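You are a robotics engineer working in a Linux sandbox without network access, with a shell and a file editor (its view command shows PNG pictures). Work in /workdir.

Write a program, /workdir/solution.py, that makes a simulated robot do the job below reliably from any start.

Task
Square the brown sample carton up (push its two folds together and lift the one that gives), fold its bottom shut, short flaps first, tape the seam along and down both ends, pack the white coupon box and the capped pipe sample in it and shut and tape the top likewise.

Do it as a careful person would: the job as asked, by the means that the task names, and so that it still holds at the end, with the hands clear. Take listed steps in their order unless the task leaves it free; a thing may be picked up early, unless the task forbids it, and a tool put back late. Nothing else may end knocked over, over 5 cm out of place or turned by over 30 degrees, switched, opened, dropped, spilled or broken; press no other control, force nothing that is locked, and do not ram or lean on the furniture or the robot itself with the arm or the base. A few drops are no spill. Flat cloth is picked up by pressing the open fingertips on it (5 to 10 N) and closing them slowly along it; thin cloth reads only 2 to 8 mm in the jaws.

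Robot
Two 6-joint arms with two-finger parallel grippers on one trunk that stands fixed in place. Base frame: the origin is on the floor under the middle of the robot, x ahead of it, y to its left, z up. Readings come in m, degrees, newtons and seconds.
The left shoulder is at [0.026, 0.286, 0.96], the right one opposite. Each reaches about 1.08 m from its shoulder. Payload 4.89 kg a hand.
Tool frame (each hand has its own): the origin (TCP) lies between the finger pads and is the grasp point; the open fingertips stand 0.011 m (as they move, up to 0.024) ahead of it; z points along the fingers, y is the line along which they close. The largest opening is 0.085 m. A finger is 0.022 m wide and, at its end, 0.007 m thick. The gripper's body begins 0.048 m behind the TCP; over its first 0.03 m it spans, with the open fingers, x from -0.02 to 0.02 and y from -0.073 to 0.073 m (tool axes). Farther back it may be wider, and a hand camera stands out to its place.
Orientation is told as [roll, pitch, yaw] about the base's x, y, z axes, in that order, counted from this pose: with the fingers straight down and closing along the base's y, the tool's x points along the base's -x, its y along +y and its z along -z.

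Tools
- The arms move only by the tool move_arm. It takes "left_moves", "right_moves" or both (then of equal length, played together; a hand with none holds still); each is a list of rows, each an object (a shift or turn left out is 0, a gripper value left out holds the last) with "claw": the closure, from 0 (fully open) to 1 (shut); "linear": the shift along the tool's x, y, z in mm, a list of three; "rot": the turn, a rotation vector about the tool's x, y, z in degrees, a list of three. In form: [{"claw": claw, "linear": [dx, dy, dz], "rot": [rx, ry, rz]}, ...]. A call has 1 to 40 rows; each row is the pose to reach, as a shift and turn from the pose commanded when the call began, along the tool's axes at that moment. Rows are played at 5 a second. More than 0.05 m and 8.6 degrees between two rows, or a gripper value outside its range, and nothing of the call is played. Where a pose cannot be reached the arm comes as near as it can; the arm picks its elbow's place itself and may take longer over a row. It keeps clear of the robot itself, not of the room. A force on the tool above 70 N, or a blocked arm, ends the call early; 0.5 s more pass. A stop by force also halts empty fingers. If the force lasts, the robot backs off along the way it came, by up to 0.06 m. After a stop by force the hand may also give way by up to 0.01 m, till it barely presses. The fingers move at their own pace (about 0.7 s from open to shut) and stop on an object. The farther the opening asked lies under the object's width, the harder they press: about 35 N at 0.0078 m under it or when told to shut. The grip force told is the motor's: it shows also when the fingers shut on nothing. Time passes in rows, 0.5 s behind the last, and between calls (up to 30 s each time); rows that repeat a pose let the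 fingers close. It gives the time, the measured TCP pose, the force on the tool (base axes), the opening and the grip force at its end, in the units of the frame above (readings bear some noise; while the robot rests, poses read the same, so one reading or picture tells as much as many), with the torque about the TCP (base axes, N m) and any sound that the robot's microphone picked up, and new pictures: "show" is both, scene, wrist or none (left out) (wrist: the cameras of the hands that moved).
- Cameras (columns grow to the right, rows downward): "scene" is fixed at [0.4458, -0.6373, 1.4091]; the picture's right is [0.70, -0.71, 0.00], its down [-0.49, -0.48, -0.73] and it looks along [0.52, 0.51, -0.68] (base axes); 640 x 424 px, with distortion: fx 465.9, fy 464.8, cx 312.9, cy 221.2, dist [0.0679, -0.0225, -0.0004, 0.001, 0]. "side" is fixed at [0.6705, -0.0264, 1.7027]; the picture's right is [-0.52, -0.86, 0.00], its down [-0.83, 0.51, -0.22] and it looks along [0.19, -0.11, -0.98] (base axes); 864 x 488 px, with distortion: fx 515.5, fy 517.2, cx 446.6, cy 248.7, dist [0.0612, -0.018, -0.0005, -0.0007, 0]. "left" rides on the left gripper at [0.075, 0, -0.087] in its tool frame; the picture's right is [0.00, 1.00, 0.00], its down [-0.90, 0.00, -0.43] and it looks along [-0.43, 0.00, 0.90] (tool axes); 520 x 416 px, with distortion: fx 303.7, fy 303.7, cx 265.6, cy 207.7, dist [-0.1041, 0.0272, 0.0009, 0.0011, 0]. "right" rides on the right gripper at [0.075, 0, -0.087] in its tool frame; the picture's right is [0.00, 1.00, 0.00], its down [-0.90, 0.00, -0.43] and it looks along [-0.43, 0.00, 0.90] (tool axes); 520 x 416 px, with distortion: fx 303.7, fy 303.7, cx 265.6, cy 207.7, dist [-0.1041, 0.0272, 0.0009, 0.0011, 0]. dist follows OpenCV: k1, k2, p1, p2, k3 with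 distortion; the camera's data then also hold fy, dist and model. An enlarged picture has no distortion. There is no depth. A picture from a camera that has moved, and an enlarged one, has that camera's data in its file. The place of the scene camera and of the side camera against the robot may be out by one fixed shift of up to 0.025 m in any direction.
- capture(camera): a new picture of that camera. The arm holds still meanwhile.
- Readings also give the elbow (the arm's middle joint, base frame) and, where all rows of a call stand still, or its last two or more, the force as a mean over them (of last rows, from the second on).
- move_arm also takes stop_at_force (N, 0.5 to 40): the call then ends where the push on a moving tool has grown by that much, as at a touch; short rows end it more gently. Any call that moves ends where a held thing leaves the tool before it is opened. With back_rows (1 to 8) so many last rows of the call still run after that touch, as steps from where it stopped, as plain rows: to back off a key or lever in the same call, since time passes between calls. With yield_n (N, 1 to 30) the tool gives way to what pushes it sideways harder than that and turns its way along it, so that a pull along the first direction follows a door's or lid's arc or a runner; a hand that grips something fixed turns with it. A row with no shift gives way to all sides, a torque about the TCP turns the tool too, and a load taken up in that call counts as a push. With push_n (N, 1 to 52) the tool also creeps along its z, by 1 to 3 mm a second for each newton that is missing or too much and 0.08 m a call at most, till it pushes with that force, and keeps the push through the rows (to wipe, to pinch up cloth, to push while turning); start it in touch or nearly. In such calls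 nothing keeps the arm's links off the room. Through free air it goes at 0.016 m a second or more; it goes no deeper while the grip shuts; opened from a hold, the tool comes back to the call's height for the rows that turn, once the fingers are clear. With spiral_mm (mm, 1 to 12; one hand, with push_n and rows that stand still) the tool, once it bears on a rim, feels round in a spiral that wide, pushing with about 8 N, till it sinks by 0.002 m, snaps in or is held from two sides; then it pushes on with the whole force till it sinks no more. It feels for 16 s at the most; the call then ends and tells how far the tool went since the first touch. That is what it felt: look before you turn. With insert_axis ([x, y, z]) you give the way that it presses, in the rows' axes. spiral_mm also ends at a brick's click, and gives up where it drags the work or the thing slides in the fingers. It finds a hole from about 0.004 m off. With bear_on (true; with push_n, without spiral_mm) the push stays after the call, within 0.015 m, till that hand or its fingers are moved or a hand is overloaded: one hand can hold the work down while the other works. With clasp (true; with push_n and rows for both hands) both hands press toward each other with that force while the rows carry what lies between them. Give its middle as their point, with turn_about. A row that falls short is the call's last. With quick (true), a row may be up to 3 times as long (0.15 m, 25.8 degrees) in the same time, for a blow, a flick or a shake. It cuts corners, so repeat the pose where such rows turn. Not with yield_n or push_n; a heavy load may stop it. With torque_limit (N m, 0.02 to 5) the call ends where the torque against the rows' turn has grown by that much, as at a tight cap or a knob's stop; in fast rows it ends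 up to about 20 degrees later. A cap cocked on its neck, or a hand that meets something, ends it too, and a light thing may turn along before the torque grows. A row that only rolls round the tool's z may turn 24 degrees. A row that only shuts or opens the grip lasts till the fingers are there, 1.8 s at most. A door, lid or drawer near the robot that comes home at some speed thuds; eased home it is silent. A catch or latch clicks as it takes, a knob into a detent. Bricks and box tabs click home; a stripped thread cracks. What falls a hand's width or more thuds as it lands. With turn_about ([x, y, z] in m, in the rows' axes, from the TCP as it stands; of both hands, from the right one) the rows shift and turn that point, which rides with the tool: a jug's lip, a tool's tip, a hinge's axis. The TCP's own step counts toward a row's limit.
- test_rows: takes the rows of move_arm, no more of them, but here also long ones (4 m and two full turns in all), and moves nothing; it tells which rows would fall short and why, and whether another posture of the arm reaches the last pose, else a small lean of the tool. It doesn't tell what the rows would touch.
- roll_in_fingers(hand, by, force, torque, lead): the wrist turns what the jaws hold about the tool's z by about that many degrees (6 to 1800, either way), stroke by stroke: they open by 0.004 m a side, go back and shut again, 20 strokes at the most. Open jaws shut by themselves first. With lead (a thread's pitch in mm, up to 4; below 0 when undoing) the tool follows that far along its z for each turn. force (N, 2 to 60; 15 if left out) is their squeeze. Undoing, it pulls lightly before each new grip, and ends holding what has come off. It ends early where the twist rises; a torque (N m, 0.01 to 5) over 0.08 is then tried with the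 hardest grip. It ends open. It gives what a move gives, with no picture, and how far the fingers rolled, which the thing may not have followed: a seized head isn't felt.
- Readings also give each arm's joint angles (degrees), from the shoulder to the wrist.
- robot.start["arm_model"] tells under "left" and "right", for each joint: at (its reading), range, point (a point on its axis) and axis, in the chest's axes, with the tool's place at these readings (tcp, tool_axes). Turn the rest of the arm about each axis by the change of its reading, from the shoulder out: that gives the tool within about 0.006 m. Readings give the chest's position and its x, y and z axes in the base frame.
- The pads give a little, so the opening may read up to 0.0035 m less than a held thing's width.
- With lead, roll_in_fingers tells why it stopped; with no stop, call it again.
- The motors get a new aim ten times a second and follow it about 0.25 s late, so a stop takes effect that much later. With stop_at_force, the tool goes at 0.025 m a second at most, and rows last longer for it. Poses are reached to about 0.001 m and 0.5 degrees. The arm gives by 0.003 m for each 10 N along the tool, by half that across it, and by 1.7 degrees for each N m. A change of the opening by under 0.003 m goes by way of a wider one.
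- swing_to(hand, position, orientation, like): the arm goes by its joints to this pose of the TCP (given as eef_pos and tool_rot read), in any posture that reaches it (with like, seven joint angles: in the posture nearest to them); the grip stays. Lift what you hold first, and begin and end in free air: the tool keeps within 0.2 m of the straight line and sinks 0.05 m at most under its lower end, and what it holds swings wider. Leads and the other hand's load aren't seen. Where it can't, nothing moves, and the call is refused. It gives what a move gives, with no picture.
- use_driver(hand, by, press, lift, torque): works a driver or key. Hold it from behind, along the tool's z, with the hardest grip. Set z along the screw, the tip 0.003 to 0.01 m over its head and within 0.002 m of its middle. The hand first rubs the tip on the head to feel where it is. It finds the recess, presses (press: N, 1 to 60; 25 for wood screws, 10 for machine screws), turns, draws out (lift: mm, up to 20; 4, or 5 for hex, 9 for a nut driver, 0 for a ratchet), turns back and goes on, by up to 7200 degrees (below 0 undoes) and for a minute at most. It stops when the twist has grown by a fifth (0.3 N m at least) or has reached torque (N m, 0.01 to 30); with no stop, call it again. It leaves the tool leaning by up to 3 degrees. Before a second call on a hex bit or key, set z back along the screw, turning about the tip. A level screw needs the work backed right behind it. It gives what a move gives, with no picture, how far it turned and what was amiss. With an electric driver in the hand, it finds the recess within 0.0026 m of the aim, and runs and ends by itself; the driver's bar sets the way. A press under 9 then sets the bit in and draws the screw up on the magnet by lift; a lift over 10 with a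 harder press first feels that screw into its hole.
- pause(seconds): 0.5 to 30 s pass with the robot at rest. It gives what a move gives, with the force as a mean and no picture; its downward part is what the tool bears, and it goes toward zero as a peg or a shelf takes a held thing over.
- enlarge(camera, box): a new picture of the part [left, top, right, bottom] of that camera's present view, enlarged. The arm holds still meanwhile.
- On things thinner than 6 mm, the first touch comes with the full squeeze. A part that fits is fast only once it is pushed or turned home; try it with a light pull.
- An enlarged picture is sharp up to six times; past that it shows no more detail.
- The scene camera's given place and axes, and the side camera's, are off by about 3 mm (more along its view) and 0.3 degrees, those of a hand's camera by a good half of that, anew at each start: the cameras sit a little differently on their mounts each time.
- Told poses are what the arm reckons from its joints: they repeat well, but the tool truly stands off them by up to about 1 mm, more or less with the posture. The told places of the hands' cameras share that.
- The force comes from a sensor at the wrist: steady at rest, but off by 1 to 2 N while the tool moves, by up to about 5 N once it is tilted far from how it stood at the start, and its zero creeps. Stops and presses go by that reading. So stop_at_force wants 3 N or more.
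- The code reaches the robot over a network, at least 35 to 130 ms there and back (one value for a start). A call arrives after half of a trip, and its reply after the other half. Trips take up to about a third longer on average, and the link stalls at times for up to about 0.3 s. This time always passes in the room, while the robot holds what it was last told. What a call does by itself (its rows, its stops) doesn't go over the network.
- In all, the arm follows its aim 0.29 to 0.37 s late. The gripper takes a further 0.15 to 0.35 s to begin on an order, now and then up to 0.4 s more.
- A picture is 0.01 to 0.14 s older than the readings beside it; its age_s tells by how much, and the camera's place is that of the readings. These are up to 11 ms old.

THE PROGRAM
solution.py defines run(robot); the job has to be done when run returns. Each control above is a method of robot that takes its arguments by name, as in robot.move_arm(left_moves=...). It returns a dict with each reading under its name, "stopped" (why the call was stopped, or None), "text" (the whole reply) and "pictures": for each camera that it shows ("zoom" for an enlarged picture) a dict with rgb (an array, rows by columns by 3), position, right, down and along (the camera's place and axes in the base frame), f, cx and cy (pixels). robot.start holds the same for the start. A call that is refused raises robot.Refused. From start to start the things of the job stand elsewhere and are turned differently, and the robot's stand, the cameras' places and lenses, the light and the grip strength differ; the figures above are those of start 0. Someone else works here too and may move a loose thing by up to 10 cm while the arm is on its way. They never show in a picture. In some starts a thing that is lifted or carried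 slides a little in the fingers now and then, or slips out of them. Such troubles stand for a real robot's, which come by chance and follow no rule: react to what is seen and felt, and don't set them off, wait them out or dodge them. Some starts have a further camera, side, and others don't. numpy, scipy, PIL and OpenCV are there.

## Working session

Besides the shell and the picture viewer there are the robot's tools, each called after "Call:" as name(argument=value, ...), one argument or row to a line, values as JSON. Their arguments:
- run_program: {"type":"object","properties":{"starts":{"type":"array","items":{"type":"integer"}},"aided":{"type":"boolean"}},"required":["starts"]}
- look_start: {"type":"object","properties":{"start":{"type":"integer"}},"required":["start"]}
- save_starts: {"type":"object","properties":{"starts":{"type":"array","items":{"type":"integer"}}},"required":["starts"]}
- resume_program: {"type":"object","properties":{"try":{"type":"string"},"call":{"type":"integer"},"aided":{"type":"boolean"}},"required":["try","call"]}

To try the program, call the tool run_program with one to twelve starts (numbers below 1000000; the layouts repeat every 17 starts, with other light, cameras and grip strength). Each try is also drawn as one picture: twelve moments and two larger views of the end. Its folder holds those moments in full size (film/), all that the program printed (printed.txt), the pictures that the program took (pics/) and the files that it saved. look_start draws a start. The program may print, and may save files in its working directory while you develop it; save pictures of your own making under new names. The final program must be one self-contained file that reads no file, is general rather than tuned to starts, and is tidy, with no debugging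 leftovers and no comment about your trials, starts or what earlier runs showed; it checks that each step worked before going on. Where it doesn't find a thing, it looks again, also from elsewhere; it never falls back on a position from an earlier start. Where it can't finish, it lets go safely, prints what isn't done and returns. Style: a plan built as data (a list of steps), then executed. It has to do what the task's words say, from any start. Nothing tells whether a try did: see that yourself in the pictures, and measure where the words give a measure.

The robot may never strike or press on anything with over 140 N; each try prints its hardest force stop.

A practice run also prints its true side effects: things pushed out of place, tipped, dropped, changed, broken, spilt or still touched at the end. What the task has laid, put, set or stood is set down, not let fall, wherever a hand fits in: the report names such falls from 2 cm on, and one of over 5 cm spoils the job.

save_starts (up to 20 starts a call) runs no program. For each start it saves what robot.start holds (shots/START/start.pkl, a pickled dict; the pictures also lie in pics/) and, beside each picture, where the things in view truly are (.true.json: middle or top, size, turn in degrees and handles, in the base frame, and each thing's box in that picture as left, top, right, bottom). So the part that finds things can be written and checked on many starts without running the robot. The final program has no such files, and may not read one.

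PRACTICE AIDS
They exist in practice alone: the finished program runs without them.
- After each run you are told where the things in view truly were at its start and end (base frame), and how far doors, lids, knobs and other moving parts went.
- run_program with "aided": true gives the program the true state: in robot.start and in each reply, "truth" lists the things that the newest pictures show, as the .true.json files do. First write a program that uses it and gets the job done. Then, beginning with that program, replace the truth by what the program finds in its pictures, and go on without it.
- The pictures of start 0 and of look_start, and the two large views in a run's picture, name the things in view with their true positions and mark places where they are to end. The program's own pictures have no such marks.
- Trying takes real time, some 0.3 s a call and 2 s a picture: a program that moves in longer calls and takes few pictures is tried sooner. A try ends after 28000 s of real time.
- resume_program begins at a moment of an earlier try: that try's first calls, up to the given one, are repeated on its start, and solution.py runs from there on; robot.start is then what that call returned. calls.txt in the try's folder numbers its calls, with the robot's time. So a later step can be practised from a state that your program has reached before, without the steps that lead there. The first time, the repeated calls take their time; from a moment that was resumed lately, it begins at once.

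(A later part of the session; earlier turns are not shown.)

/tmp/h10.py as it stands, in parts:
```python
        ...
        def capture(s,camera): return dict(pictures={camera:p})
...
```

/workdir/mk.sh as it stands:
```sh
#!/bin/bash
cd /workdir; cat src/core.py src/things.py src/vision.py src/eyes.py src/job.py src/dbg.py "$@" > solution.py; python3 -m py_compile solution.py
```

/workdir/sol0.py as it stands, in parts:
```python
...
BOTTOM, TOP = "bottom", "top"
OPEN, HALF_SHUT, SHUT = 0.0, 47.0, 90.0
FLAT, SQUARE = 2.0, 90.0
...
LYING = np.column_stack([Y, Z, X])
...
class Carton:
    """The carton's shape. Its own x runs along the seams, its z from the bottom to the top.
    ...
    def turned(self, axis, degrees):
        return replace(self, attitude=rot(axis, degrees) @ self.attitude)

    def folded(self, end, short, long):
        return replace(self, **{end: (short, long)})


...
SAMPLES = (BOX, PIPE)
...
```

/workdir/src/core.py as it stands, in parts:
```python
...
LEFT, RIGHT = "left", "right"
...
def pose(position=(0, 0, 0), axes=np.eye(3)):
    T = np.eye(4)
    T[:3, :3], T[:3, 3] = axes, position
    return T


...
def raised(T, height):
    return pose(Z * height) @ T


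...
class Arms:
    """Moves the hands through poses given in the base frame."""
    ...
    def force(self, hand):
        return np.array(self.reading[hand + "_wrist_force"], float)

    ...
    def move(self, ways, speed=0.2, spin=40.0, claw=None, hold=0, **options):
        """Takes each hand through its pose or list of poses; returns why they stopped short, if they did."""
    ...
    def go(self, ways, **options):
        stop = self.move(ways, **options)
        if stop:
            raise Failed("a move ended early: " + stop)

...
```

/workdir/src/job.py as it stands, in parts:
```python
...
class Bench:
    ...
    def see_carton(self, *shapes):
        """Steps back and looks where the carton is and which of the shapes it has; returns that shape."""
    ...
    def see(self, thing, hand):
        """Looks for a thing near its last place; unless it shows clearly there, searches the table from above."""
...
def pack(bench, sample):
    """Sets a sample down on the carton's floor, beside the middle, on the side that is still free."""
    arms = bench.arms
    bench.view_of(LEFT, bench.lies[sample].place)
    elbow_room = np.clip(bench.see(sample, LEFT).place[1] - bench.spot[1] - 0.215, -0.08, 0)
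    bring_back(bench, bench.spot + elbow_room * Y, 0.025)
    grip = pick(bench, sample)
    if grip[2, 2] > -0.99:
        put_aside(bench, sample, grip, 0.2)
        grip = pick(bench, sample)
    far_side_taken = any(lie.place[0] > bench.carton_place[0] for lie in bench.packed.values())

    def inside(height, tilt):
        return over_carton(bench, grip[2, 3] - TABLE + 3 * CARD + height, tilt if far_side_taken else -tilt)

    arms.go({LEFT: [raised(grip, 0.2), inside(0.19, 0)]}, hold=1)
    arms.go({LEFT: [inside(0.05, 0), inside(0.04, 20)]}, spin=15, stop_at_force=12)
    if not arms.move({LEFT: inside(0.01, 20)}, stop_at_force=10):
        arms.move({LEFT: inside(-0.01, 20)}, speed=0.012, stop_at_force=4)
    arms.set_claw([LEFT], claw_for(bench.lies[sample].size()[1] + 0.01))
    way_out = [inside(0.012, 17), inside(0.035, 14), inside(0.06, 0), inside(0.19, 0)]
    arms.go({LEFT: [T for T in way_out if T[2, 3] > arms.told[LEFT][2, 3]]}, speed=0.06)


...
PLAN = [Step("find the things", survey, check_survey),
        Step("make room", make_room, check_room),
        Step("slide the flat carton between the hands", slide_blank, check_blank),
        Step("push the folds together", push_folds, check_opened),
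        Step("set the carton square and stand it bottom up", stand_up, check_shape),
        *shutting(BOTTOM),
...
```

View /workdir/v/a.png

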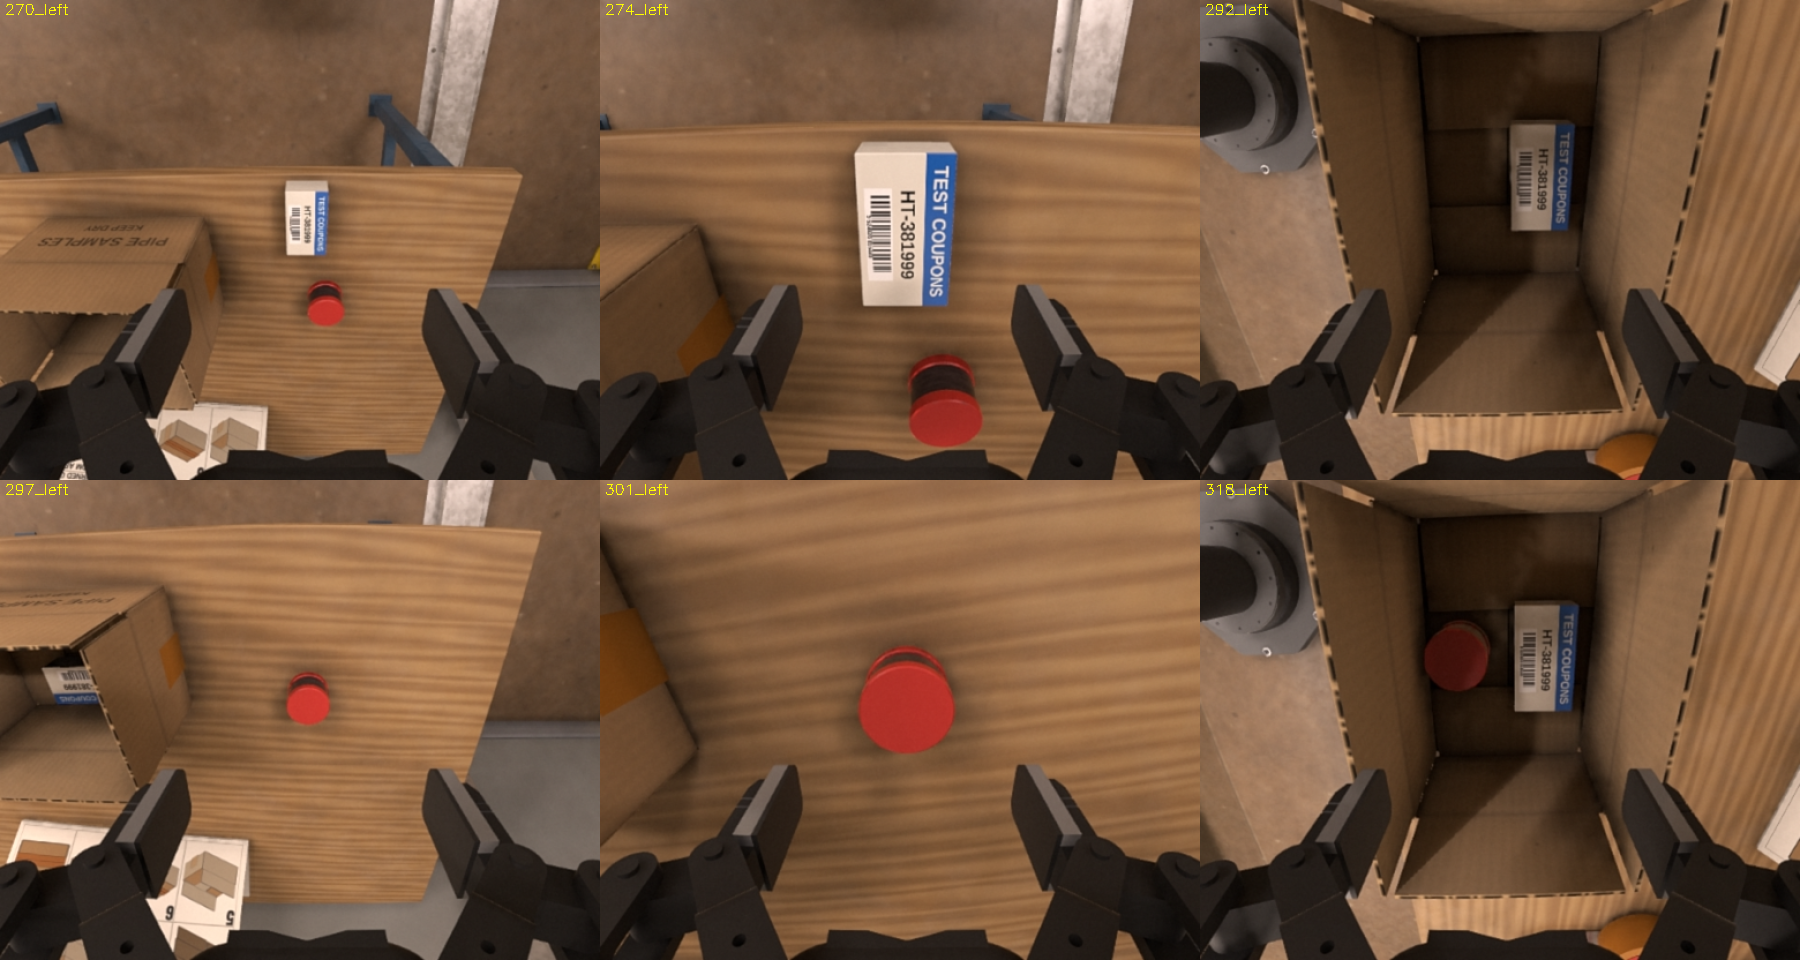

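```bash
cd /workdir && cat src/core.py | sed -n 1,330p
```

```text
"""Squares up a flat carton, shuts and tapes its bottom, packs two samples, shuts and tapes its top."""
from collections import namedtuple
from dataclasses import dataclass, replace
from functools import partial
import itertools
import re

import cv2
import numpy as np
from scipy.optimize import least_squares
from scipy.spatial.distance import cdist
from scipy.spatial.transform import Rotation

LEFT, RIGHT = "left", "right"
HANDS = (LEFT, RIGHT)
SIDE = {LEFT: 1, RIGHT: -1}
X, Y, Z = np.eye(3)
FINGERS_DOWN = np.diag([-1.0, 1.0, -1.0])
FINGER_HALF_WIDTH = 0.011
JAW_SPAN = 0.085
TABLE = 0.74


class Failed(Exception):
    """A step did not work."""


# ---------------------------------------------------------------- poses

def unit(v):
    v = np.asarray(v, float)
    return v / np.linalg.norm(v)


def sin(degrees):
    return np.sin(np.radians(degrees))


def cos(degrees):
    return np.cos(np.radians(degrees))


def wrap(degrees, period=360.0):
    return (degrees + period / 2) % period - period / 2


def rot(axis, degrees):
    return Rotation.from_rotvec(unit(axis) * np.radians(degrees)).as_matrix()


def pose(position=(0, 0, 0), axes=np.eye(3)):
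    T = np.eye(4)
    T[:3, :3], T[:3, 3] = axes, position
    return T


def on_table(place):
    """The frame on the table top of a place given as (x, y, yaw)."""
    return pose((place[0], place[1], TABLE), rot(Z, place[2]))


def inverse(T):
    return pose(-T[:3, :3].T @ T[:3, 3], T[:3, :3].T)


def apply(T, points):
    return np.asarray(points, float) @ T[:3, :3].T + T[:3, 3]


def raised(T, height):
    return pose(Z * height) @ T


def turn_between(A, B):
    return np.degrees(Rotation.from_matrix(A[:3, :3].T @ B[:3, :3]).as_rotvec())


def blend(A, B, t):
    turn = Rotation.from_rotvec(np.radians(turn_between(A, B)) * t).as_matrix()
    return pose(A[:3, 3] + t * (B[:3, 3] - A[:3, 3]), A[:3, :3] @ turn)


def apart(a, b):
    """The distance between two places on the table."""
    return float(np.hypot(a[0] - b[0], a[1] - b[1]))


def pitched(degrees):
    """Tool axes with the fingers tipped forward from straight down."""
    return rot(Y, -degrees) @ FINGERS_DOWN


def leaning(hand, degrees):
    """Tool axes with the wrist and its camera leaning out to the hand's own side."""
    return rot(Z, -90 * SIDE[hand]) @ pitched(degrees)


def claw_for(opening):
    return max(0.0, 1 - opening / JAW_SPAN)


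def fingertip_reach(claw):
    return np.interp(claw, [0, 0.2, 0.4, 0.7, 1], [0.011, 0.0165, 0.0205, 0.0235, 0.024])


def fingertips_at(point, axes, claw, edge=0):
    """The tool pose that brings the fingertips' middle, or an edge (1: on the camera's side), to a point."""
    return pose(np.asarray(point, float) - axes @ [edge * FINGER_HALF_WIDTH, 0, fingertip_reach(claw)], axes)


# ---------------------------------------------------------------- arms

class Arms:
    """Moves the hands through poses given in the base frame."""

    def __init__(self, robot):
        self.robot = robot
        self.reading = robot.start
        self.feet = {hand: robot.start["arm_model"][hand]["point"][0] for hand in HANDS}
        self.told = {}
        self.holding = {}
        self.sounds = []
        self.resync(HANDS)

    def measured(self, hand):
        turn = Rotation.from_euler("xyz", self.reading[hand + "_tool_rot"], degrees=True)
        return pose(self.reading[hand + "_eef_pos"], turn.as_matrix() @ FINGERS_DOWN)

    def force(self, hand):
        return np.array(self.reading[hand + "_wrist_force"], float)

    def opening(self, hand):
        return self.reading[hand + "_opening"]

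    def resync(self, hands):
        self.told.update({hand: self.measured(hand) for hand in hands})

    def move(self, ways, speed=0.2, spin=40.0, claw=None, hold=0, **options):
        """Takes each hand through its pose or list of poses; returns why they stopped short, if they did."""
        rows = self._rows(ways, speed, spin)
        rows += [rows[-1]] * hold
        while rows:
            part = list(itertools.takewhile(self._within_half_turn, rows[:40]))
            moves = {hand + "_moves": [self._step(hand, row[hand], claw) for row in part] for hand in ways}
            self.reading = self.robot.move_arm(**moves, **options)
            self.told.update(part[-1])
            text, stop = self.reading["text"], self.reading["stopped"]
            self.sounds += re.findall(r"\w+", " ".join(re.findall(r"heard: (.*)", text)))
            if stop:
                self.resync(HANDS)
                if "left the tool" not in stop or any(hand in self.holding for hand in ways):
                    return stop
                left_at = re.search(r"row (\d+)", text)
                rest = rows[int(left_at[1]) - 1 if left_at else 0:] or rows[-1:]
                rows = self._rows({hand: [row[hand] for row in rest] for hand in ways}, speed, spin)
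                continue
            short = [hand for hand in ways if hand + " hand out of reach" in text]
            if short:
                self.resync(short)
                return "the pose is out of reach"
            rows = rows[len(part):]
        return None

    def go(self, ways, **options):
        stop = self.move(ways, **options)
        if stop:
            raise Failed("a move ended early: " + stop)

    def set_claw(self, hands, claw):
        self.holding = {hand: thing for hand, thing in self.holding.items() if hand not in hands}
        self.move({hand: self.told[hand] for hand in hands}, claw=claw, hold=3)

    def grip(self, hands, thing, width, slack=0.005):
        """Shuts the fingers on a thing of that width; opens them again if that is not what they meet."""
        before = min(self.opening(hand) for hand in hands)
        self.set_claw(hands, 1.0)
        for hand in hands:
            met = self.opening(hand)
            if not max(0.0015, width - 0.005) < met < width + slack:
                self.set_claw(hands, claw_for(before))
                raise Failed(f"the {hand} fingers shut to {met:.4f} m, not to {width:.4f} m")
        self.holding.update(dict.fromkeys(hands, thing))

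    def load(self, hand):
        """What a hand has gripped and not lost."""
        return self.holding.get(hand) if self.opening(hand) > 0.0015 else None

    def press_down(self, hand, at_height, force):
        """Lowers the fingers, from just over a surface, until they bear on it with that force."""
        free, height = self.force(hand)[2], -0.007
        for _ in range(5):
            self.go({hand: at_height(height)}, speed=0.04, hold=2)
            missing = force - (self.force(hand)[2] - free)
            if abs(missing) < 3:
                return
            height -= np.clip(missing * 0.0006, -0.006, 0.006)
        raise Failed(f"the {hand} fingers find nothing firm to press on")

    def reaches(self, hand, poses):
        """Whether the hand can follow the poses without winding its wrist past half a turn."""
        steps = [self._step(hand, T, None) for T in poses]
        if any(np.linalg.norm(np.subtract(a["rot"], b["rot"])) > 180 for a, b in zip(steps, steps[1:])):
            return False
        try:
            return "fall short" not in self.robot.test_rows(**{hand + "_moves": steps})["text"]
        except self.robot.Refused:
            return False

    def _rows(self, ways, speed, spin):
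        ways = {hand: [self.told[hand], *np.reshape(way, (-1, 4, 4))] for hand, way in ways.items()}
        rows = []
        for k in range(max(map(len, ways.values())) - 1):
            legs = {hand: (way[min(k, len(way) - 1)], way[min(k + 1, len(way) - 1)]) for hand, way in ways.items()}
            seconds = max(max(np.linalg.norm(B[:3, 3] - A[:3, 3]) / speed, np.linalg.norm(turn_between(A, B)) / spin)
                          for A, B in legs.values())
            count = max(1, int(np.ceil(5 * seconds - 1e-6)))
            rows += [{hand: blend(A, B, (i + 1) / count) for hand, (A, B) in legs.items()} for i in range(count)]
        return rows

    def _within_half_turn(self, row):
        return all(np.linalg.norm(turn_between(self.told[hand], T)) < 165 for hand, T in row.items())

    def _step(self, hand, T, claw):
        step = {"linear": ((inverse(self.told[hand]) @ T)[:3, 3] * 1000).tolist(),
                "rot": turn_between(self.told[hand], T).tolist()}
        if claw is not None:
            step["claw"] = float(claw)
        return step
```

```bash
cd /workdir && cat src/dbg.py; grep -l "inside\|pack" runs/06[0-5]_*/log.txt 2>/dev/null | head; ls runs/065_start136 | head -20
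```

```text
np.set_printoptions(precision=4, suppress=True, linewidth=200)
class Dbg:
    def __init__(s, robot):
        s.r=robot; s.start=robot.start; s.Refused=robot.Refused; s.n=0; s.truth={}; s.last=robot.start; s.upd(robot.start); s.log=open('log.txt','w')
    def upd(s,r):
        s.fresh={t['name'].replace('brown sample carton ',''):t for t in (r.get('truth') or [])} if not isinstance(r.get('truth'),dict) else {t['name'].replace('brown sample carton ',''):t for t in r['truth']['things']}
        s.truth.update(s.fresh)
    def p(s,*a):
        _print(*a,file=s.log,flush=True)
    def state(s):
        o=[]
        for n,t in s.fresh.items():
            if 'flap' in n and abs(t['now'])>=1: o.append(''.join(w[0] for w in n.split()[:2])+'=%d'%round(t['now']))
        o.sort()
        w=[t['now'] if 'back' not in n else 180-t['now'] for n,t in s.fresh.items() if 'wall' in n]
        if w: o.insert(0,'W=%.1f'%w[0])
        c=s.fresh.get('brown sample carton')
        if c: o.append('C[%d,%d,%d] y%d t%d'%(*[round(v*1000) for v in c['centre']],c['yaw'],c['tilt']))
        return ' '.join(o)
    def __getattr__(s,name):
        f=getattr(s.r,name)
        def g(**k):
            r=f(**k); s.n+=1; s.upd(r)
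            line='#%d %s'%(s.n,name if name!='move_arm' else '')
            if 'left_eef_pos' in r:
                s.last=r
                for h in ('left','right'):
                    if h+'_moves' in k or name!='move_arm' or np.linalg.norm(r[h+'_wrist_force'])>4:
                        line+=' %s%s F%s o%.1f'%(h[0].upper(),[round(v*1000) for v in r[h+'_eef_pos']],r[h+'_wrist_force'],r[h+'_opening']*1000)+(' g%d'%r[h+'_gripper_force'] if h+'_moves' in k and k[h+'_moves'][-1].get('claw')==1 else '')
                line=line.replace(', ',',')
                extra=[l for l in r['text'].split('\n') if not l.startswith(('left_','right_','time_s','chest','left joints allow','right joints allow','stops so far'))]
                if extra: line+=' | '+' '.join(extra).replace('the force on the tool changed by as much as was asked; the commanded pose now lies on the row\'s line, as far along as the tool got','touch')[:300]
            if name not in('capture','enlarge'): s.p(line,s.state())
            return r
        return g
    def snap(s,tag,at=None,size=0.25,cams=('scene','side')):
        for c in cams:
            if c in('left','right') or at is None: im=s.capture(camera=c)['pictures'][c]['rgb']
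            else:
                if not isinstance(s.__dict__.get('cam_'+c),dict):
                    s.__dict__['cam_'+c]=s.start.get('pictures',{}).get(c) or s.capture(camera=c)['pictures'][c]
                p=s.__dict__['cam_'+c]; d=np.asarray(at)-p['position']; z=d@p['along']
                u=p['cx']+p['f']*(d@p['right'])/z; v=p['cy']+p['f']*(d@p['down'])/z; r=p['f']*size/z*0.75
                H,W=p['rgb'].shape[:2]
                im=s.enlarge(camera=c,box=[int(max(0,u-r)),int(max(0,v-r)),int(min(W,u+r)),int(min(H,v+r))])['pictures']['zoom']['rgb']
            cv2.imwrite('s%03d_%s_%s.png'%(s.n,tag,c),im[...,::-1])
        s.p('  snap',tag,'#%d'%s.n,s.state())
calls.txt
film
film.png
pics
printed.txt
solution.py
```

```bash
cd /workdir && cat > exp/probe171.py <<'E'

def run(robot):
    a = Arms(robot)
    def show(tag):
        r = a.reading
        print(tag, np.round(np.array(r['left_eef_pos'])*1000,1), r['left_wrist_force'], r['left_moment'], r['left_opening'], (r.get('stopped') or '')[:30])
    show('start')
    a.go({LEFT: a.told[LEFT]}, hold=3); show('rest')
    robot.capture(camera='left')
    for k in range(10):
        a.move({LEFT: raised(a.told[LEFT], -0.002)}, speed=0.01, hold=2); show(k)
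        if abs(a.force(LEFT)[2]) > 20: break
    robot.capture(camera='left')
E
cat src/core.py exp/probe171.py > solution.py; ls runs | grep -E "^0[3-6]" | while read d; do [ -f runs/$d/log.txt ] && grep -l "pack the pipe" runs/$d/log.txt; done | tail -30 | tr '\n' ' '
```

```text
runs/034_start9/log.txt runs/038_start10/log.txt runs/038_start11/log.txt runs/038_start13/log.txt runs/038_start14/log.txt runs/038_start15/log.txt runs/038_start16/log.txt runs/038_start17/log.txt runs/038_start18/log.txt runs/040_start11/log.txt runs/040_start18/log.txt runs/040_start19/log.txt runs/040_start20/log.txt runs/040_start21/log.txt runs/040_start22/log.txt runs/040_start23/log.txt runs/040_start24/log.txt runs/041_start22/log.txt runs/042_start12/log.txt runs/042_start25/log.txt runs/042_start26/log.txt runs/042_start27/log.txt runs/042_start28/log.txt runs/042_start29/log.txt runs/042_start30/log.txt runs/042_start31/log.txt runs/042_start32/log.txt runs/042_start33/log.txt runs/042_start34/log.txt runs/042_start35/log.txt 
```

Call:
resume_program(
  try="068_start171",
  call=265,
)

```text
start 171: the program ran to its end; ended at 624 s after 9 calls; force stops 0; side effects: capped sample is still touched; coupon box is still touched; picture: runs/069_start171/film.png
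truly, at the start (base frame, m): brown sample carton middle [0.797, -0.136, 0.742], turned -76.0 degrees; white coupon box middle [0.664, 0.089, 0.756], turned -53.0 degrees; brown sample carton inside top [0.753, -0.147, 0.818], turned -76.0 degrees; capped pipe sample middle [0.792, 0.222, 0.762], turned -123.0 degrees; brown sample carton back bottom flap middle [0.748, -0.303, 0.751], turned to 0.0 degrees (shut 90.0, open 0.0); brown sample carton front bottom flap middle [0.711, -0.158, 0.742], turned to 0.0 degrees (shut 90.0, open 0.0); brown sample carton back wall middle [0.834, -0.281, 0.751], turned to 178.0 degrees (shut 90.0, open 0.0); brown sample carton left bottom flap middle [0.706, -0.123, 0.748], turned to 0.0 degrees (shut 90.0, open 0.0); brown sample carton left wall middle [0.788, -0.102, 0.748], turned to 2.0 degrees (shut 90.0, open 0.0); brown sample carton back top flap middle [0.92, -0.259, 0.751], turned to 0.0 degrees (shut 90.0, open 0.0); brown sample carton front top flap middle [0.883, -0.114, 0.742], turned to 0.0 degrees (shut 90.0, open 0.0); brown sample carton left top flap middle [0.87, -0.081, 0.748], turned to 0.0 degrees (shut 90.0, open 0.0); red tape gun middle [0.882, -0.488, 0.769], turned 2.0 degrees
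truly, at the end (base frame, m): brown sample carton middle [0.659, -0.05, 0.792], turned 90.0 degrees; white coupon box middle [0.764, -0.051, 0.763], turned -89.0 degrees; brown sample carton inside top [0.735, -0.051, 0.748], turned 90.0 degrees; capped pipe sample middle [0.703, -0.048, 0.786], turned 156.0 degrees; brown sample carton front bottom flap middle [0.697, -0.05, 0.742], turned to 90.2 degrees (shut 90.0, open 0.0); brown sample carton back bottom flap middle [0.774, -0.046, 0.742], turned to 90.0 degrees (shut 90.0, open 0.0); brown sample carton front top flap middle [0.659, -0.05, 0.881], turned to 0.1 degrees (shut 90.0, open 0.0); brown sample carton left bottom flap middle [0.734, -0.122, 0.745], turned to 89.7 degrees (shut 90.0, open 0.0); brown sample carton right bottom flap middle [0.737, 0.026, 0.745], turned to 89.8 degrees (shut 90.0, open 0.0); brown sample carton back wall middle [0.812, -0.046, 0.792], turned to 92.0 degrees (shut 90.0, open 0.0); brown sample carton left wall middle [0.735, -0.16, 0.792], turned to 88.0 degrees (shut 90.0, open 0.0); brown sample carton right wall middle [0.736, 0.064, 0.792], turned to 88.0 degrees (shut 90.0, open 0.0); brown sample carton back top flap middle [0.812, -0.046, 0.881], turned to -0.3 degrees (shut 90.0, open 0.0); brown sample carton left top flap middle [0.735, -0.16, 0.877], turned to 0.1 degrees (shut 90.0, open 0.0); brown sample carton right top flap middle [0.736, 0.064, 0.877], turned to -0.1 degrees (shut 90.0, open 0.0)
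truly, parts that move: brown sample carton back bottom flap turns from 90 (shut) to 0 (open) degrees: 0 at the start, 0 to 90.4 on the way, 90 at the end; brown sample carton front bottom flap turns from 90 (shut) to 0 (open) degrees: 0 at the start, -0.8 to 90.4 on the way, 90.2 at the end; brown sample carton back wall turns from 90 (shut) to 0 (open) degrees: 178 at the start, 45 to 178 on the way, 92 at the end; brown sample carton left bottom flap turns from 90 (shut) to 0 (open) degrees: 0 at the start, -2.5 to 170.8 on the way, 89.7 at the end; brown sample carton left wall turns from 90 (shut) to 0 (open) degrees: 2 at the start, 2 to 135 on the way, 88 at the end; brown sample carton back top flap turns from 90 (shut) to 0 (open) degrees: 0 at the start, -0.4 to 1.6 on the way, -0.3 at the end; brown sample carton front top flap turns from 90 (shut) to 0 (open) degrees: 0 at the start, 0 to 2.7 on the way, 0.1 at the end; brown sample carton left top flap turns from 90 (shut) to 0 (open) degrees: 0 at the start, 0 to 0.1 on the way, 0.1 at the end
start [708.4 -48.2 806.5] [-0.4, 0.2, 0.4] [-0.03, -0.05, 0.03] 0.0513 stopped in row 3 (left hand): 
rest [708.4 -48.2 806.5] [0.1, 0.0, 0.5] [-0.03, -0.03, 0.03] 0.0513 
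0 [708.5 -48.2 806.5] [-0.7, 0.7, 3.2] [-0.01, -0.1, 0.04] 0.0513 
1 [708.5 -48.3 806.3] [-2.2, 1.0, 6.9] [0.02, -0.18, 0.06] 0.0513 
2 [708.6 -48.4 806.2] [-4.1, 2.1, 10.8] [0.0, -0.29, 0.1] 0.0513 
3 [708.7 -48.6 806. ] [-5.9, 3.1, 15.0] [0.05, -0.35, 0.13] 0.0513 
4 [708.8 -48.8 805.7] [-7.4, 3.6, 19.4] [0.09, -0.4, 0.14] 0.0513 
5 [709.1 -48.9 805.4] [-8.1, 2.4, 23.1] [0.04, -0.47, 0.14] 0.0513
```

```bash
cd /workdir && cp old/final_068.py solution.py; for d in runs/042_start{12,25,26,27,28,29,30,31,32,33,34,35} runs/040_start{19,20,21,23,24}; do echo "$d"; awk '/== .* pack the (coupon|pipe)/{f=1;next} /^==/{f=0} f' $d/log.txt | grep -E "touch|look.*(coupon|pipe).*" | grep -E "touch" | cut -c1-70; done; for d in runs/068_start*; do echo -n "$d "; done; grep -n "BOX = \|PIPE = " -A4 src/things.py
```

```text
runs/042_start12
#256  L[755,-44,785] F[-0.4,-0.6,-2.0] o50.4 | stopped in row 7 (left 
#281  L[703,-43,802] F[-1.1,0.3,-0.5] o50.8 | stopped in row 5 (left h
runs/042_start25
#255  L[760,-52,786] F[0.3,0.1,-1.0] o50.2 | stopped in row 8 (left ha
#280  L[708,-51,799] F[0.3,0.9,-1.2] o51.3 | stopped in row 7 (left ha
runs/042_start26
#346  L[758,-50,784] F[1.7,-1.4,-0.7] o50.0 | stopped in row 8 (left h
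#371  L[710,-49,806] F[0.6,1.2,1.5] o50.4 | stopped in row 3 (left han
runs/042_start27
#257  L[762,-51,786] F[-0.1,-0.6,-0.1] o49.9 | stopped in row 7 (left 
#282  L[714,-52,803] F[-2.2,-0.1,1.0] o50.8 | stopped in row 5 (left h
runs/042_start28
#251  L[685,199,784] F[0.7,-1.1,1.7] o78.3 | stopped in row 2 (left ha
#279  L[763,-48,786] F[-0.8,0.0,-2.8] o50.0 | stopped in row 8 (left h
#304  L[713,-51,800] F[1.8,-0.6,0.3] o51.2 | stopped in row 6 (left ha
runs/042_start29
#255  L[755,-49,787] F[1.0,-2.1,-0.2] o50.0 | stopped in row 7 (left h
#280  L[706,-49,806] F[-1.4,2.4,1.1] o51.1 | stopped in row 4 (left ha
runs/042_start30
#338  L[757,-50,797] F[1.1,-0.9,-0.4] o50.1 | stopped in row 3 (left h
#363  L[708,-52,793] F[-1.1,-1.9,-0.4] o50.4 | stopped in row 9 (left 
runs/042_start31
#331  L[759,61,785] F[0.4,-0.6,-2.1] o49.9 | stopped in row 8 (left ha
#356  L[706,60,797] F[-1.3,0.4,-1.6] o50.8 | stopped in row 7 (left ha
runs/042_start32
#267  L[758,-50,785] F[-0.5,-1.6,-1.7] o50.0 | stopped in row 7 (left 
#292  L[710,-49,805] F[0.6,0.3,0.4] o51.2 | stopped in row 3 (left han
runs/042_start33
#233  L[760,-31,786] F[0.9,-0.7,-3.1] o49.9 | stopped in row 7 (left h
#258  L[711,-30,804] F[-1.8,-0.7,0.6] o51.3 | stopped in row 4 (left h
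runs/042_start34
#331  L[758,-52,785] F[1.1,-1.0,-1.0] o50.1 | stopped in row 8 (left h
#356  L[706,-53,796] F[-0.2,1.2,-3.7] o51.3 | stopped in row 8 (left h
runs/042_start35
#250  L[754,-48,786] F[0.2,-0.3,1.3] o49.9 | stopped in row 6 (left ha
#275  L[707,-48,806] F[-0.3,-0.2,-0.6] o51.3 | stopped in row 3 (left 
runs/040_start19
#355  L[758,-51,785] F[0.2,0.2,-2.2] o50.4 | stopped in row 8 (left ha
#380  L[710,-48,803] F[-0.5,0.6,-0.9] o50.4 | stopped in row 4 (left h
runs/040_start20
#270  L[758,-50,786] F[0.7,1.1,-1.7] o49.9 | stopped in row 8 (left ha
#295  L[709,-49,804] F[1.1,-0.3,0.6] o50.8 | stopped in row 4 (left ha
runs/040_start21
#272  L[761,-42,786] F[0.7,-0.1,-0.1] o49.9 | stopped in row 7 (left h
#297  L[712,-45,796] F[0.2,0.5,-1.9] o50.4 | stopped in row 9 (left ha
runs/040_start23
#266  L[759,-52,785] F[0.5,0.9,-1.3] o50.0 | stopped in row 8 (left ha
#291  L[710,-50,804] F[-1.5,-0.3,0.9] o50.4 | stopped in row 4 (left h
runs/040_start24
#254  L[758,-48,785] F[0.8,-0.4,-1.0] o50.1 | stopped in row 7 (left h
#279  L[706,-48,802] F[-1.9,0.2,-0.5] o51.2 | stopped in row 5 (left h
runs/068_start160 runs/068_start161 runs/068_start162 runs/068_start163 runs/068_start164 runs/068_start165 runs/068_start166 runs/068_start167 runs/068_start168 runs/068_start169 runs/068_start170 runs/068_start171 101:BOX = Thing("coupon box", [grid(np.linspace(-0.045, 0.045, 9), (-0.025, 0, 0.025), -0.016, 0.016)],
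102-            [np.eye(3), rot(X, 90)])
103:PIPE = Thing("pipe sample", [ring((0, 0), 0.0255, z, 24) for z in (-0.022, 0, 0.022)], [np.eye(3), rot(X, 90)])
104-SAMPLES = (BOX, PIPE)
105-
106-
107-@dataclass(frozen=True, eq=False)
```

```bash
cd /workdir && cat > exp/probe171.py <<'E'

def run(robot):
    a = Arms(robot)
    def show(tag):
        r = a.reading
        t = robot.capture(camera='scene')['truth']
        t = t['things'] if isinstance(t, dict) else t
        t = {x['name'].replace('brown sample carton ', ''): x for x in t}
        print(tag, np.round(np.array(r['left_eef_pos'])*1000,1), r['left_wrist_force'], r['left_opening'], [(n[:9], t[n]['centre'][0], t[n].get('now')) for n in ('brown sample carton', 'front top flap', 'back top flap') if n in t])
    show('start')
    for k in range(8):
        a.move({LEFT: pose([-0.002, 0, 0]) @ a.told[LEFT]}, speed=0.01, hold=2); show(k)
E
cat src/core.py exp/probe171.py > solution.py; grep -n "def fold_top\|def fold_short\|def tuck\|def .*short" src/job.py; sed -n '/^PLAN/,$p' src/job.py
```

```text
435:def fold_short_flaps(bench, end):
PLAN = [Step("find the things", survey, check_survey),
        Step("make room", make_room, check_room),
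        Step("slide the flat carton between the hands", slide_blank, check_blank),
        Step("push the folds together", push_folds, check_opened),
        Step("set the carton square and stand it bottom up", stand_up, check_shape),
        *shutting(BOTTOM),
        Step("tip the carton on its end", tip_over, check_shape),
        Step("tip the carton upright", tip_over, check_shape),
        Step("turn the carton crosswise", turn_crosswise, check_shape),
        *[Step(f"pack the {sample.name}", partial(pack, sample=sample), partial(check_packed, sample=sample))
          for sample in SAMPLES],
        *shutting(TOP)]


def let_go(bench):
    """Sets down what the hands hold and takes them clear."""
    arms = bench.arms
    if arms.load(RIGHT) is GUN:
        take_gun_aside(bench)
    if arms.load(LEFT) in SAMPLES:
        bench.lift_clear([LEFT])
        put = pose([*bench.lies[arms.load(LEFT)].place[:2], TABLE + 0.025], arms.told[LEFT][:3, :3])
        arms.move({LEFT: raised(put, 0.24)}, hold=1)
        arms.move({LEFT: put}, stop_at_force=5)
    to_open = [hand for hand in HANDS if arms.load(hand) is not GUN and arms.opening(hand) < 0.06]
    if to_open:
        arms.set_claw(to_open, claw_for(0.06))
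    if not arms.load(RIGHT) and all(arms.told[hand][2, 3] < CLEAR_HEIGHT for hand in HANDS):
        arms.move(for_both(lambda h: pose(SIDE[h] * 0.02 * Y) @ arms.told[h]), stop_at_force=15)
    bench.lift_clear(HANDS)
    bench.withdraw([LEFT])
    if arms.load(RIGHT) is GUN:
        lay_gun_down(bench)
    bench.withdraw([RIGHT])


def succeeds(action, bench, name):
    try:
        action(bench)
    except (Failed, bench.arms.robot.Refused) as problem:
        print(f"Trouble at '{name}': {problem}")
        return False
    return True


def carry_out(step, bench):
    """Repeats a step until its check passes or the carton is lost; tells whether it has passed."""
    for _ in range(ATTEMPTS):
        if not succeeds(step.do, bench, step.name) and not any(succeeds(let_go, bench, "let go") for _ in range(3)):
            return False
        if succeeds(step.check, bench, step.name):
            return True
        if bench.carton_place is None:
            break
    return False


def run(robot):
    bench = Bench(robot)
    for k, step in enumerate(PLAN):
        if not carry_out(step, bench):
            succeeds(let_go, bench, "let go")
            print("Not done: " + "; ".join(left.name for left in PLAN[k:]) + ".")
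            return
    print("The carton is packed, shut and taped.")
```

Call:
resume_program(
  try="068_start171",
  call=264,
  aided=true,
)

```text
start 171: the program ran to its end; ended at 625 s after 17 calls; force stops 0; side effects: capped sample is still touched; sample carton front top is still touched; picture: runs/070_start171/film.png
truly, at the start (base frame, m): brown sample carton middle [0.797, -0.136, 0.742], turned -76.0 degrees; white coupon box middle [0.664, 0.089, 0.756], turned -53.0 degrees; brown sample carton inside top [0.753, -0.147, 0.818], turned -76.0 degrees; capped pipe sample middle [0.792, 0.222, 0.762], turned -123.0 degrees; brown sample carton back bottom flap middle [0.748, -0.303, 0.751], turned to 0.0 degrees (shut 90.0, open 0.0); brown sample carton front bottom flap middle [0.711, -0.158, 0.742], turned to 0.0 degrees (shut 90.0, open 0.0); brown sample carton back wall middle [0.834, -0.281, 0.751], turned to 178.0 degrees (shut 90.0, open 0.0); brown sample carton left bottom flap middle [0.706, -0.123, 0.748], turned to 0.0 degrees (shut 90.0, open 0.0); brown sample carton left wall middle [0.788, -0.102, 0.748], turned to 2.0 degrees (shut 90.0, open 0.0); brown sample carton back top flap middle [0.92, -0.259, 0.751], turned to 0.0 degrees (shut 90.0, open 0.0); brown sample carton front top flap middle [0.883, -0.114, 0.742], turned to 0.0 degrees (shut 90.0, open 0.0); brown sample carton left top flap middle [0.87, -0.081, 0.748], turned to 0.0 degrees (shut 90.0, open 0.0); red tape gun middle [0.882, -0.488, 0.769], turned 2.0 degrees
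truly, at the end (base frame, m): brown sample carton middle [0.647, -0.05, 0.792], turned 91.0 degrees; white coupon box middle [0.752, -0.049, 0.763], turned -88.0 degrees; brown sample carton inside top [0.724, -0.05, 0.748], turned 91.0 degrees; capped pipe sample middle [0.686, -0.047, 0.79], turned 156.0 degrees; brown sample carton front bottom flap middle [0.685, -0.05, 0.742], turned to 90.3 degrees (shut 90.0, open 0.0); brown sample carton front top flap middle [0.647, -0.05, 0.881], turned to 0.1 degrees (shut 90.0, open 0.0); brown sample carton back bottom flap middle [0.763, -0.044, 0.742], turned to 90.0 degrees (shut 90.0, open 0.0); brown sample carton left bottom flap middle [0.723, -0.121, 0.746], turned to 90.0 degrees (shut 90.0, open 0.0); brown sample carton back wall middle [0.801, -0.044, 0.792], turned to 92.0 degrees (shut 90.0, open 0.0); brown sample carton left wall middle [0.725, -0.159, 0.792], turned to 88.0 degrees (shut 90.0, open 0.0); brown sample carton right wall middle [0.723, 0.065, 0.792], turned to 88.0 degrees (shut 90.0, open 0.0); brown sample carton back top flap middle [0.801, -0.044, 0.881], turned to -0.3 degrees (shut 90.0, open 0.0); brown sample carton left top flap middle [0.725, -0.159, 0.877], turned to 0.1 degrees (shut 90.0, open 0.0); brown sample carton right top flap middle [0.723, 0.065, 0.877], turned to -0.1 degrees (shut 90.0, open 0.0)
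truly, parts that move: brown sample carton back bottom flap turns from 90 (shut) to 0 (open) degrees: 0 at the start, 0 to 90.4 on the way, 90 at the end; brown sample carton front bottom flap turns from 90 (shut) to 0 (open) degrees: 0 at the start, -0.8 to 90.4 on the way, 90.3 at the end; brown sample carton back wall turns from 90 (shut) to 0 (open) degrees: 178 at the start, 45 to 178 on the way, 92 at the end; brown sample carton left bottom flap turns from 90 (shut) to 0 (open) degrees: 0 at the start, -2.5 to 170.8 on the way, 90 at the end; brown sample carton left wall turns from 90 (shut) to 0 (open) degrees: 2 at the start, 2 to 135 on the way, 88 at the end; brown sample carton back top flap turns from 90 (shut) to 0 (open) degrees: 0 at the start, -0.4 to 1.6 on the way, -0.3 at the end; brown sample carton front top flap turns from 90 (shut) to 0 (open) degrees: 0 at the start, 0 to 2.7 on the way, 0.1 at the end; brown sample carton left top flap turns from 90 (shut) to 0 (open) degrees: 0 at the start, 0 to 0.1 on the way, 0.1 at the end
start [708.4 -48.1 808.6] [-0.3, 0.4, -0.9] 0.0513 [('brown sam', 0.658, None), ('front top', 0.658, 0.1), ('back top ', 0.812, -0.3)]
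0 [706.4 -48.3 809.3] [0.1, 0.1, -1.2] 0.0513 [('brown sam', 0.658, None), ('front top', 0.658, 0.1), ('back top ', 0.812, -0.3)]
1 [704.3 -48.1 809.3] [0.4, 0.4, -1.2] 0.0513 [('brown sam', 0.658, None), ('front top', 0.658, 0.1), ('back top ', 0.812, -0.3)]
2 [703.4 -48.  808.9] [1.8, 0.5, -1.2] 0.0513 [('brown sam', 0.658, None), ('front top', 0.658, 0.1), ('back top ', 0.812, -0.3)]
3 [701.  -48.2 809.5] [1.6, 0.5, -0.8] 0.0513 [('brown sam', 0.655, None), ('front top', 0.656, 0.1), ('back top ', 0.809, -0.3)]
4 [698.8 -48.2 809.1] [0.7, 0.4, -1.6] 0.0513 [('brown sam', 0.653, None), ('front top', 0.653, 0.1), ('back top ', 0.807, -0.3)]
5 [697.2 -48.3 808.8] [1.7, 0.7, -1.3] 0.0513 [('brown sam', 0.652, None), ('front top', 0.652, 0.1), ('back top ', 0.806, -0.3)]
6 [694.5 -48.  809.1] [2.0, 0.2, -0.7] 0.0513 [('brown sam', 0.649, None), ('front top', 0.649, 0.1), ('back top ', 0.803, -0.3)]
7 [692.4 -48.2 808.8] [1.0, 0.4, -0.8] 0.0513 [('brown sam', 0.647, None), ('front top', 0.647, 0.1), ('back top ', 0.801, -0.3)]
```

```bash
cd /workdir && python3 - <<'E'
import re
p='src/job.py'; s=open(p).read()
old=s[s.index("    arms.go({LEFT: [inside(0.05, 0), inside(0.04, 20)]}"):s.index("    arms.go({LEFT: [T for T in way_out")]
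new=old.replace(", 20)",", 23)").replace("inside(0.012, 17), inside(0.035, 14)","inside(0.012, 20), inside(0.035, 17)")
print(new); open(p,'w').write(s.replace(old,new))
E
cat > exp/p171.py <<'E'
def PRELUDE(bench,R):
    global LAST
    bench.spot[1]=bench.taping_spot[1]=-0.05
    c=replace(Carton(LYING),corner=SQUARE).turned(Y,90).turned(Z,-90).folded(BOTTOM,SHUT,SHUT).turned(Y,90).turned(Y,90)
    bench.carton=c.turned(Z,90)
    bench.carton_place=bench.spot.copy()
    bench.see_carton()
    bench.spot[1]=bench.carton_place[1]
    for s in SAMPLES: bench.see(s,LEFT)
    k=[k for k,s in enumerate(PLAN) if s.name.startswith('pack')]; LAST=k[1]
    return k[0]
E
./mk.sh exp/debug.py exp/p171.py; grep -n "def turn_crosswise" -A8 src/job.py; sed -n 215,226p runs/068_start171/calls.txt
```

```text
    arms.go({LEFT: [inside(0.05, 0), inside(0.04, 23)]}, spin=15, stop_at_force=12)
    if not arms.move({LEFT: inside(0.01, 23)}, stop_at_force=10):
        arms.move({LEFT: inside(-0.01, 23)}, speed=0.012, stop_at_force=4)
    arms.set_claw([LEFT], claw_for(bench.lies[sample].size()[1] + 0.01))
    way_out = [inside(0.012, 20), inside(0.035, 17), inside(0.06, 0), inside(0.19, 0)]

406:def turn_crosswise(bench):
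407-    swing(bench, 90, bench.spot)
408-
409-
410-def turn_lengthwise(bench):
411-    swing(bench, -90, bench.taping_spot)
412-
413-
414-# ---------------------------------------------------------------- the flaps
215 500.2 s capture
216 501.5 s capture
217 506.2 s move_arm
218 509.2 s move_arm
219 511.5 s move_arm
220 517.5 s move_arm
221 519.6 s move_arm
222 521.1 s move_arm
223 524.5 s move_arm
224 524.6 s capture
225 525.9 s capture
226 529.0 s move_arm
```

Call:
resume_program(
  try="068_start171",
  call=226,
  aided=true,
)

```text
start 171: the program ran to its end; ended at 652 s after 60 calls; force stops 0; side effects: none; picture: runs/071_start171/film.png
truly, at the start (base frame, m): brown sample carton middle [0.797, -0.136, 0.742], turned -76.0 degrees; white coupon box middle [0.664, 0.089, 0.756], turned -53.0 degrees; brown sample carton inside top [0.753, -0.147, 0.818], turned -76.0 degrees; capped pipe sample middle [0.792, 0.222, 0.762], turned -123.0 degrees; brown sample carton back bottom flap middle [0.748, -0.303, 0.751], turned to 0.0 degrees (shut 90.0, open 0.0); brown sample carton front bottom flap middle [0.711, -0.158, 0.742], turned to 0.0 degrees (shut 90.0, open 0.0); brown sample carton back wall middle [0.834, -0.281, 0.751], turned to 178.0 degrees (shut 90.0, open 0.0); brown sample carton left bottom flap middle [0.706, -0.123, 0.748], turned to 0.0 degrees (shut 90.0, open 0.0); brown sample carton left wall middle [0.788, -0.102, 0.748], turned to 2.0 degrees (shut 90.0, open 0.0); brown sample carton back top flap middle [0.92, -0.259, 0.751], turned to 0.0 degrees (shut 90.0, open 0.0); brown sample carton front top flap middle [0.883, -0.114, 0.742], turned to 0.0 degrees (shut 90.0, open 0.0); brown sample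 carton left top flap middle [0.87, -0.081, 0.748], turned to 0.0 degrees (shut 90.0, open 0.0); red tape gun middle [0.882, -0.488, 0.769], turned 2.0 degrees
truly, at the end (base frame, m): brown sample carton middle [0.658, -0.05, 0.792], turned 90.0 degrees; white coupon box middle [0.773, -0.049, 0.763], turned -89.0 degrees; brown sample carton inside top [0.735, -0.05, 0.748], turned 90.0 degrees; capped pipe sample middle [0.696, -0.048, 0.766], turned 157.0 degrees; brown sample carton right top flap middle [0.736, 0.064, 0.877], turned to -0.1 degrees (shut 90.0, open 0.0); brown sample carton left top flap middle [0.735, -0.16, 0.877], turned to 0.1 degrees (shut 90.0, open 0.0); brown sample carton front top flap middle [0.658, -0.05, 0.881], turned to 0.1 degrees (shut 90.0, open 0.0); brown sample carton back top flap middle [0.812, -0.046, 0.881], turned to -0.3 degrees (shut 90.0, open 0.0); brown sample carton right wall middle [0.736, 0.064, 0.792], turned to 88.0 degrees (shut 90.0, open 0.0); brown sample carton left wall middle [0.735, -0.16, 0.792], turned to 88.0 degrees (shut 90.0, open 0.0); brown sample carton left bottom flap middle [0.734, -0.121, 0.746], turned to 90.0 degrees (shut 90.0, open 0.0); brown sample carton right bottom flap middle [0.737, 0.026, 0.746], turned to 90.0 degrees (shut 90.0, open 0.0)
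truly, parts that move: brown sample carton back bottom flap turns from 90 (shut) to 0 (open) degrees: 0 at the start, 0 to 90.4 on the way, 90 at the end; brown sample carton front bottom flap turns from 90 (shut) to 0 (open) degrees: 0 at the start, -0.8 to 90.4 on the way, 90.3 at the end; brown sample carton back wall turns from 90 (shut) to 0 (open) degrees: 178 at the start, 45 to 178 on the way, 92 at the end; brown sample carton left bottom flap turns from 90 (shut) to 0 (open) degrees: 0 at the start, -2.5 to 170.8 on the way, 90 at the end; brown sample carton left wall turns from 90 (shut) to 0 (open) degrees: 2 at the start, 2 to 135 on the way, 88 at the end; brown sample carton back top flap turns from 90 (shut) to 0 (open) degrees: 0 at the start, -0.4 to 1.6 on the way, -0.3 at the end; brown sample carton front top flap turns from 90 (shut) to 0 (open) degrees: 0 at the start, 0 to 2.7 on the way, 0.1 at the end; brown sample carton left top flap turns from 90 (shut) to 0 (open) degrees: 0 at the start, 0 to 0.1 on the way, 0.1 at the end
('DONE',)
```

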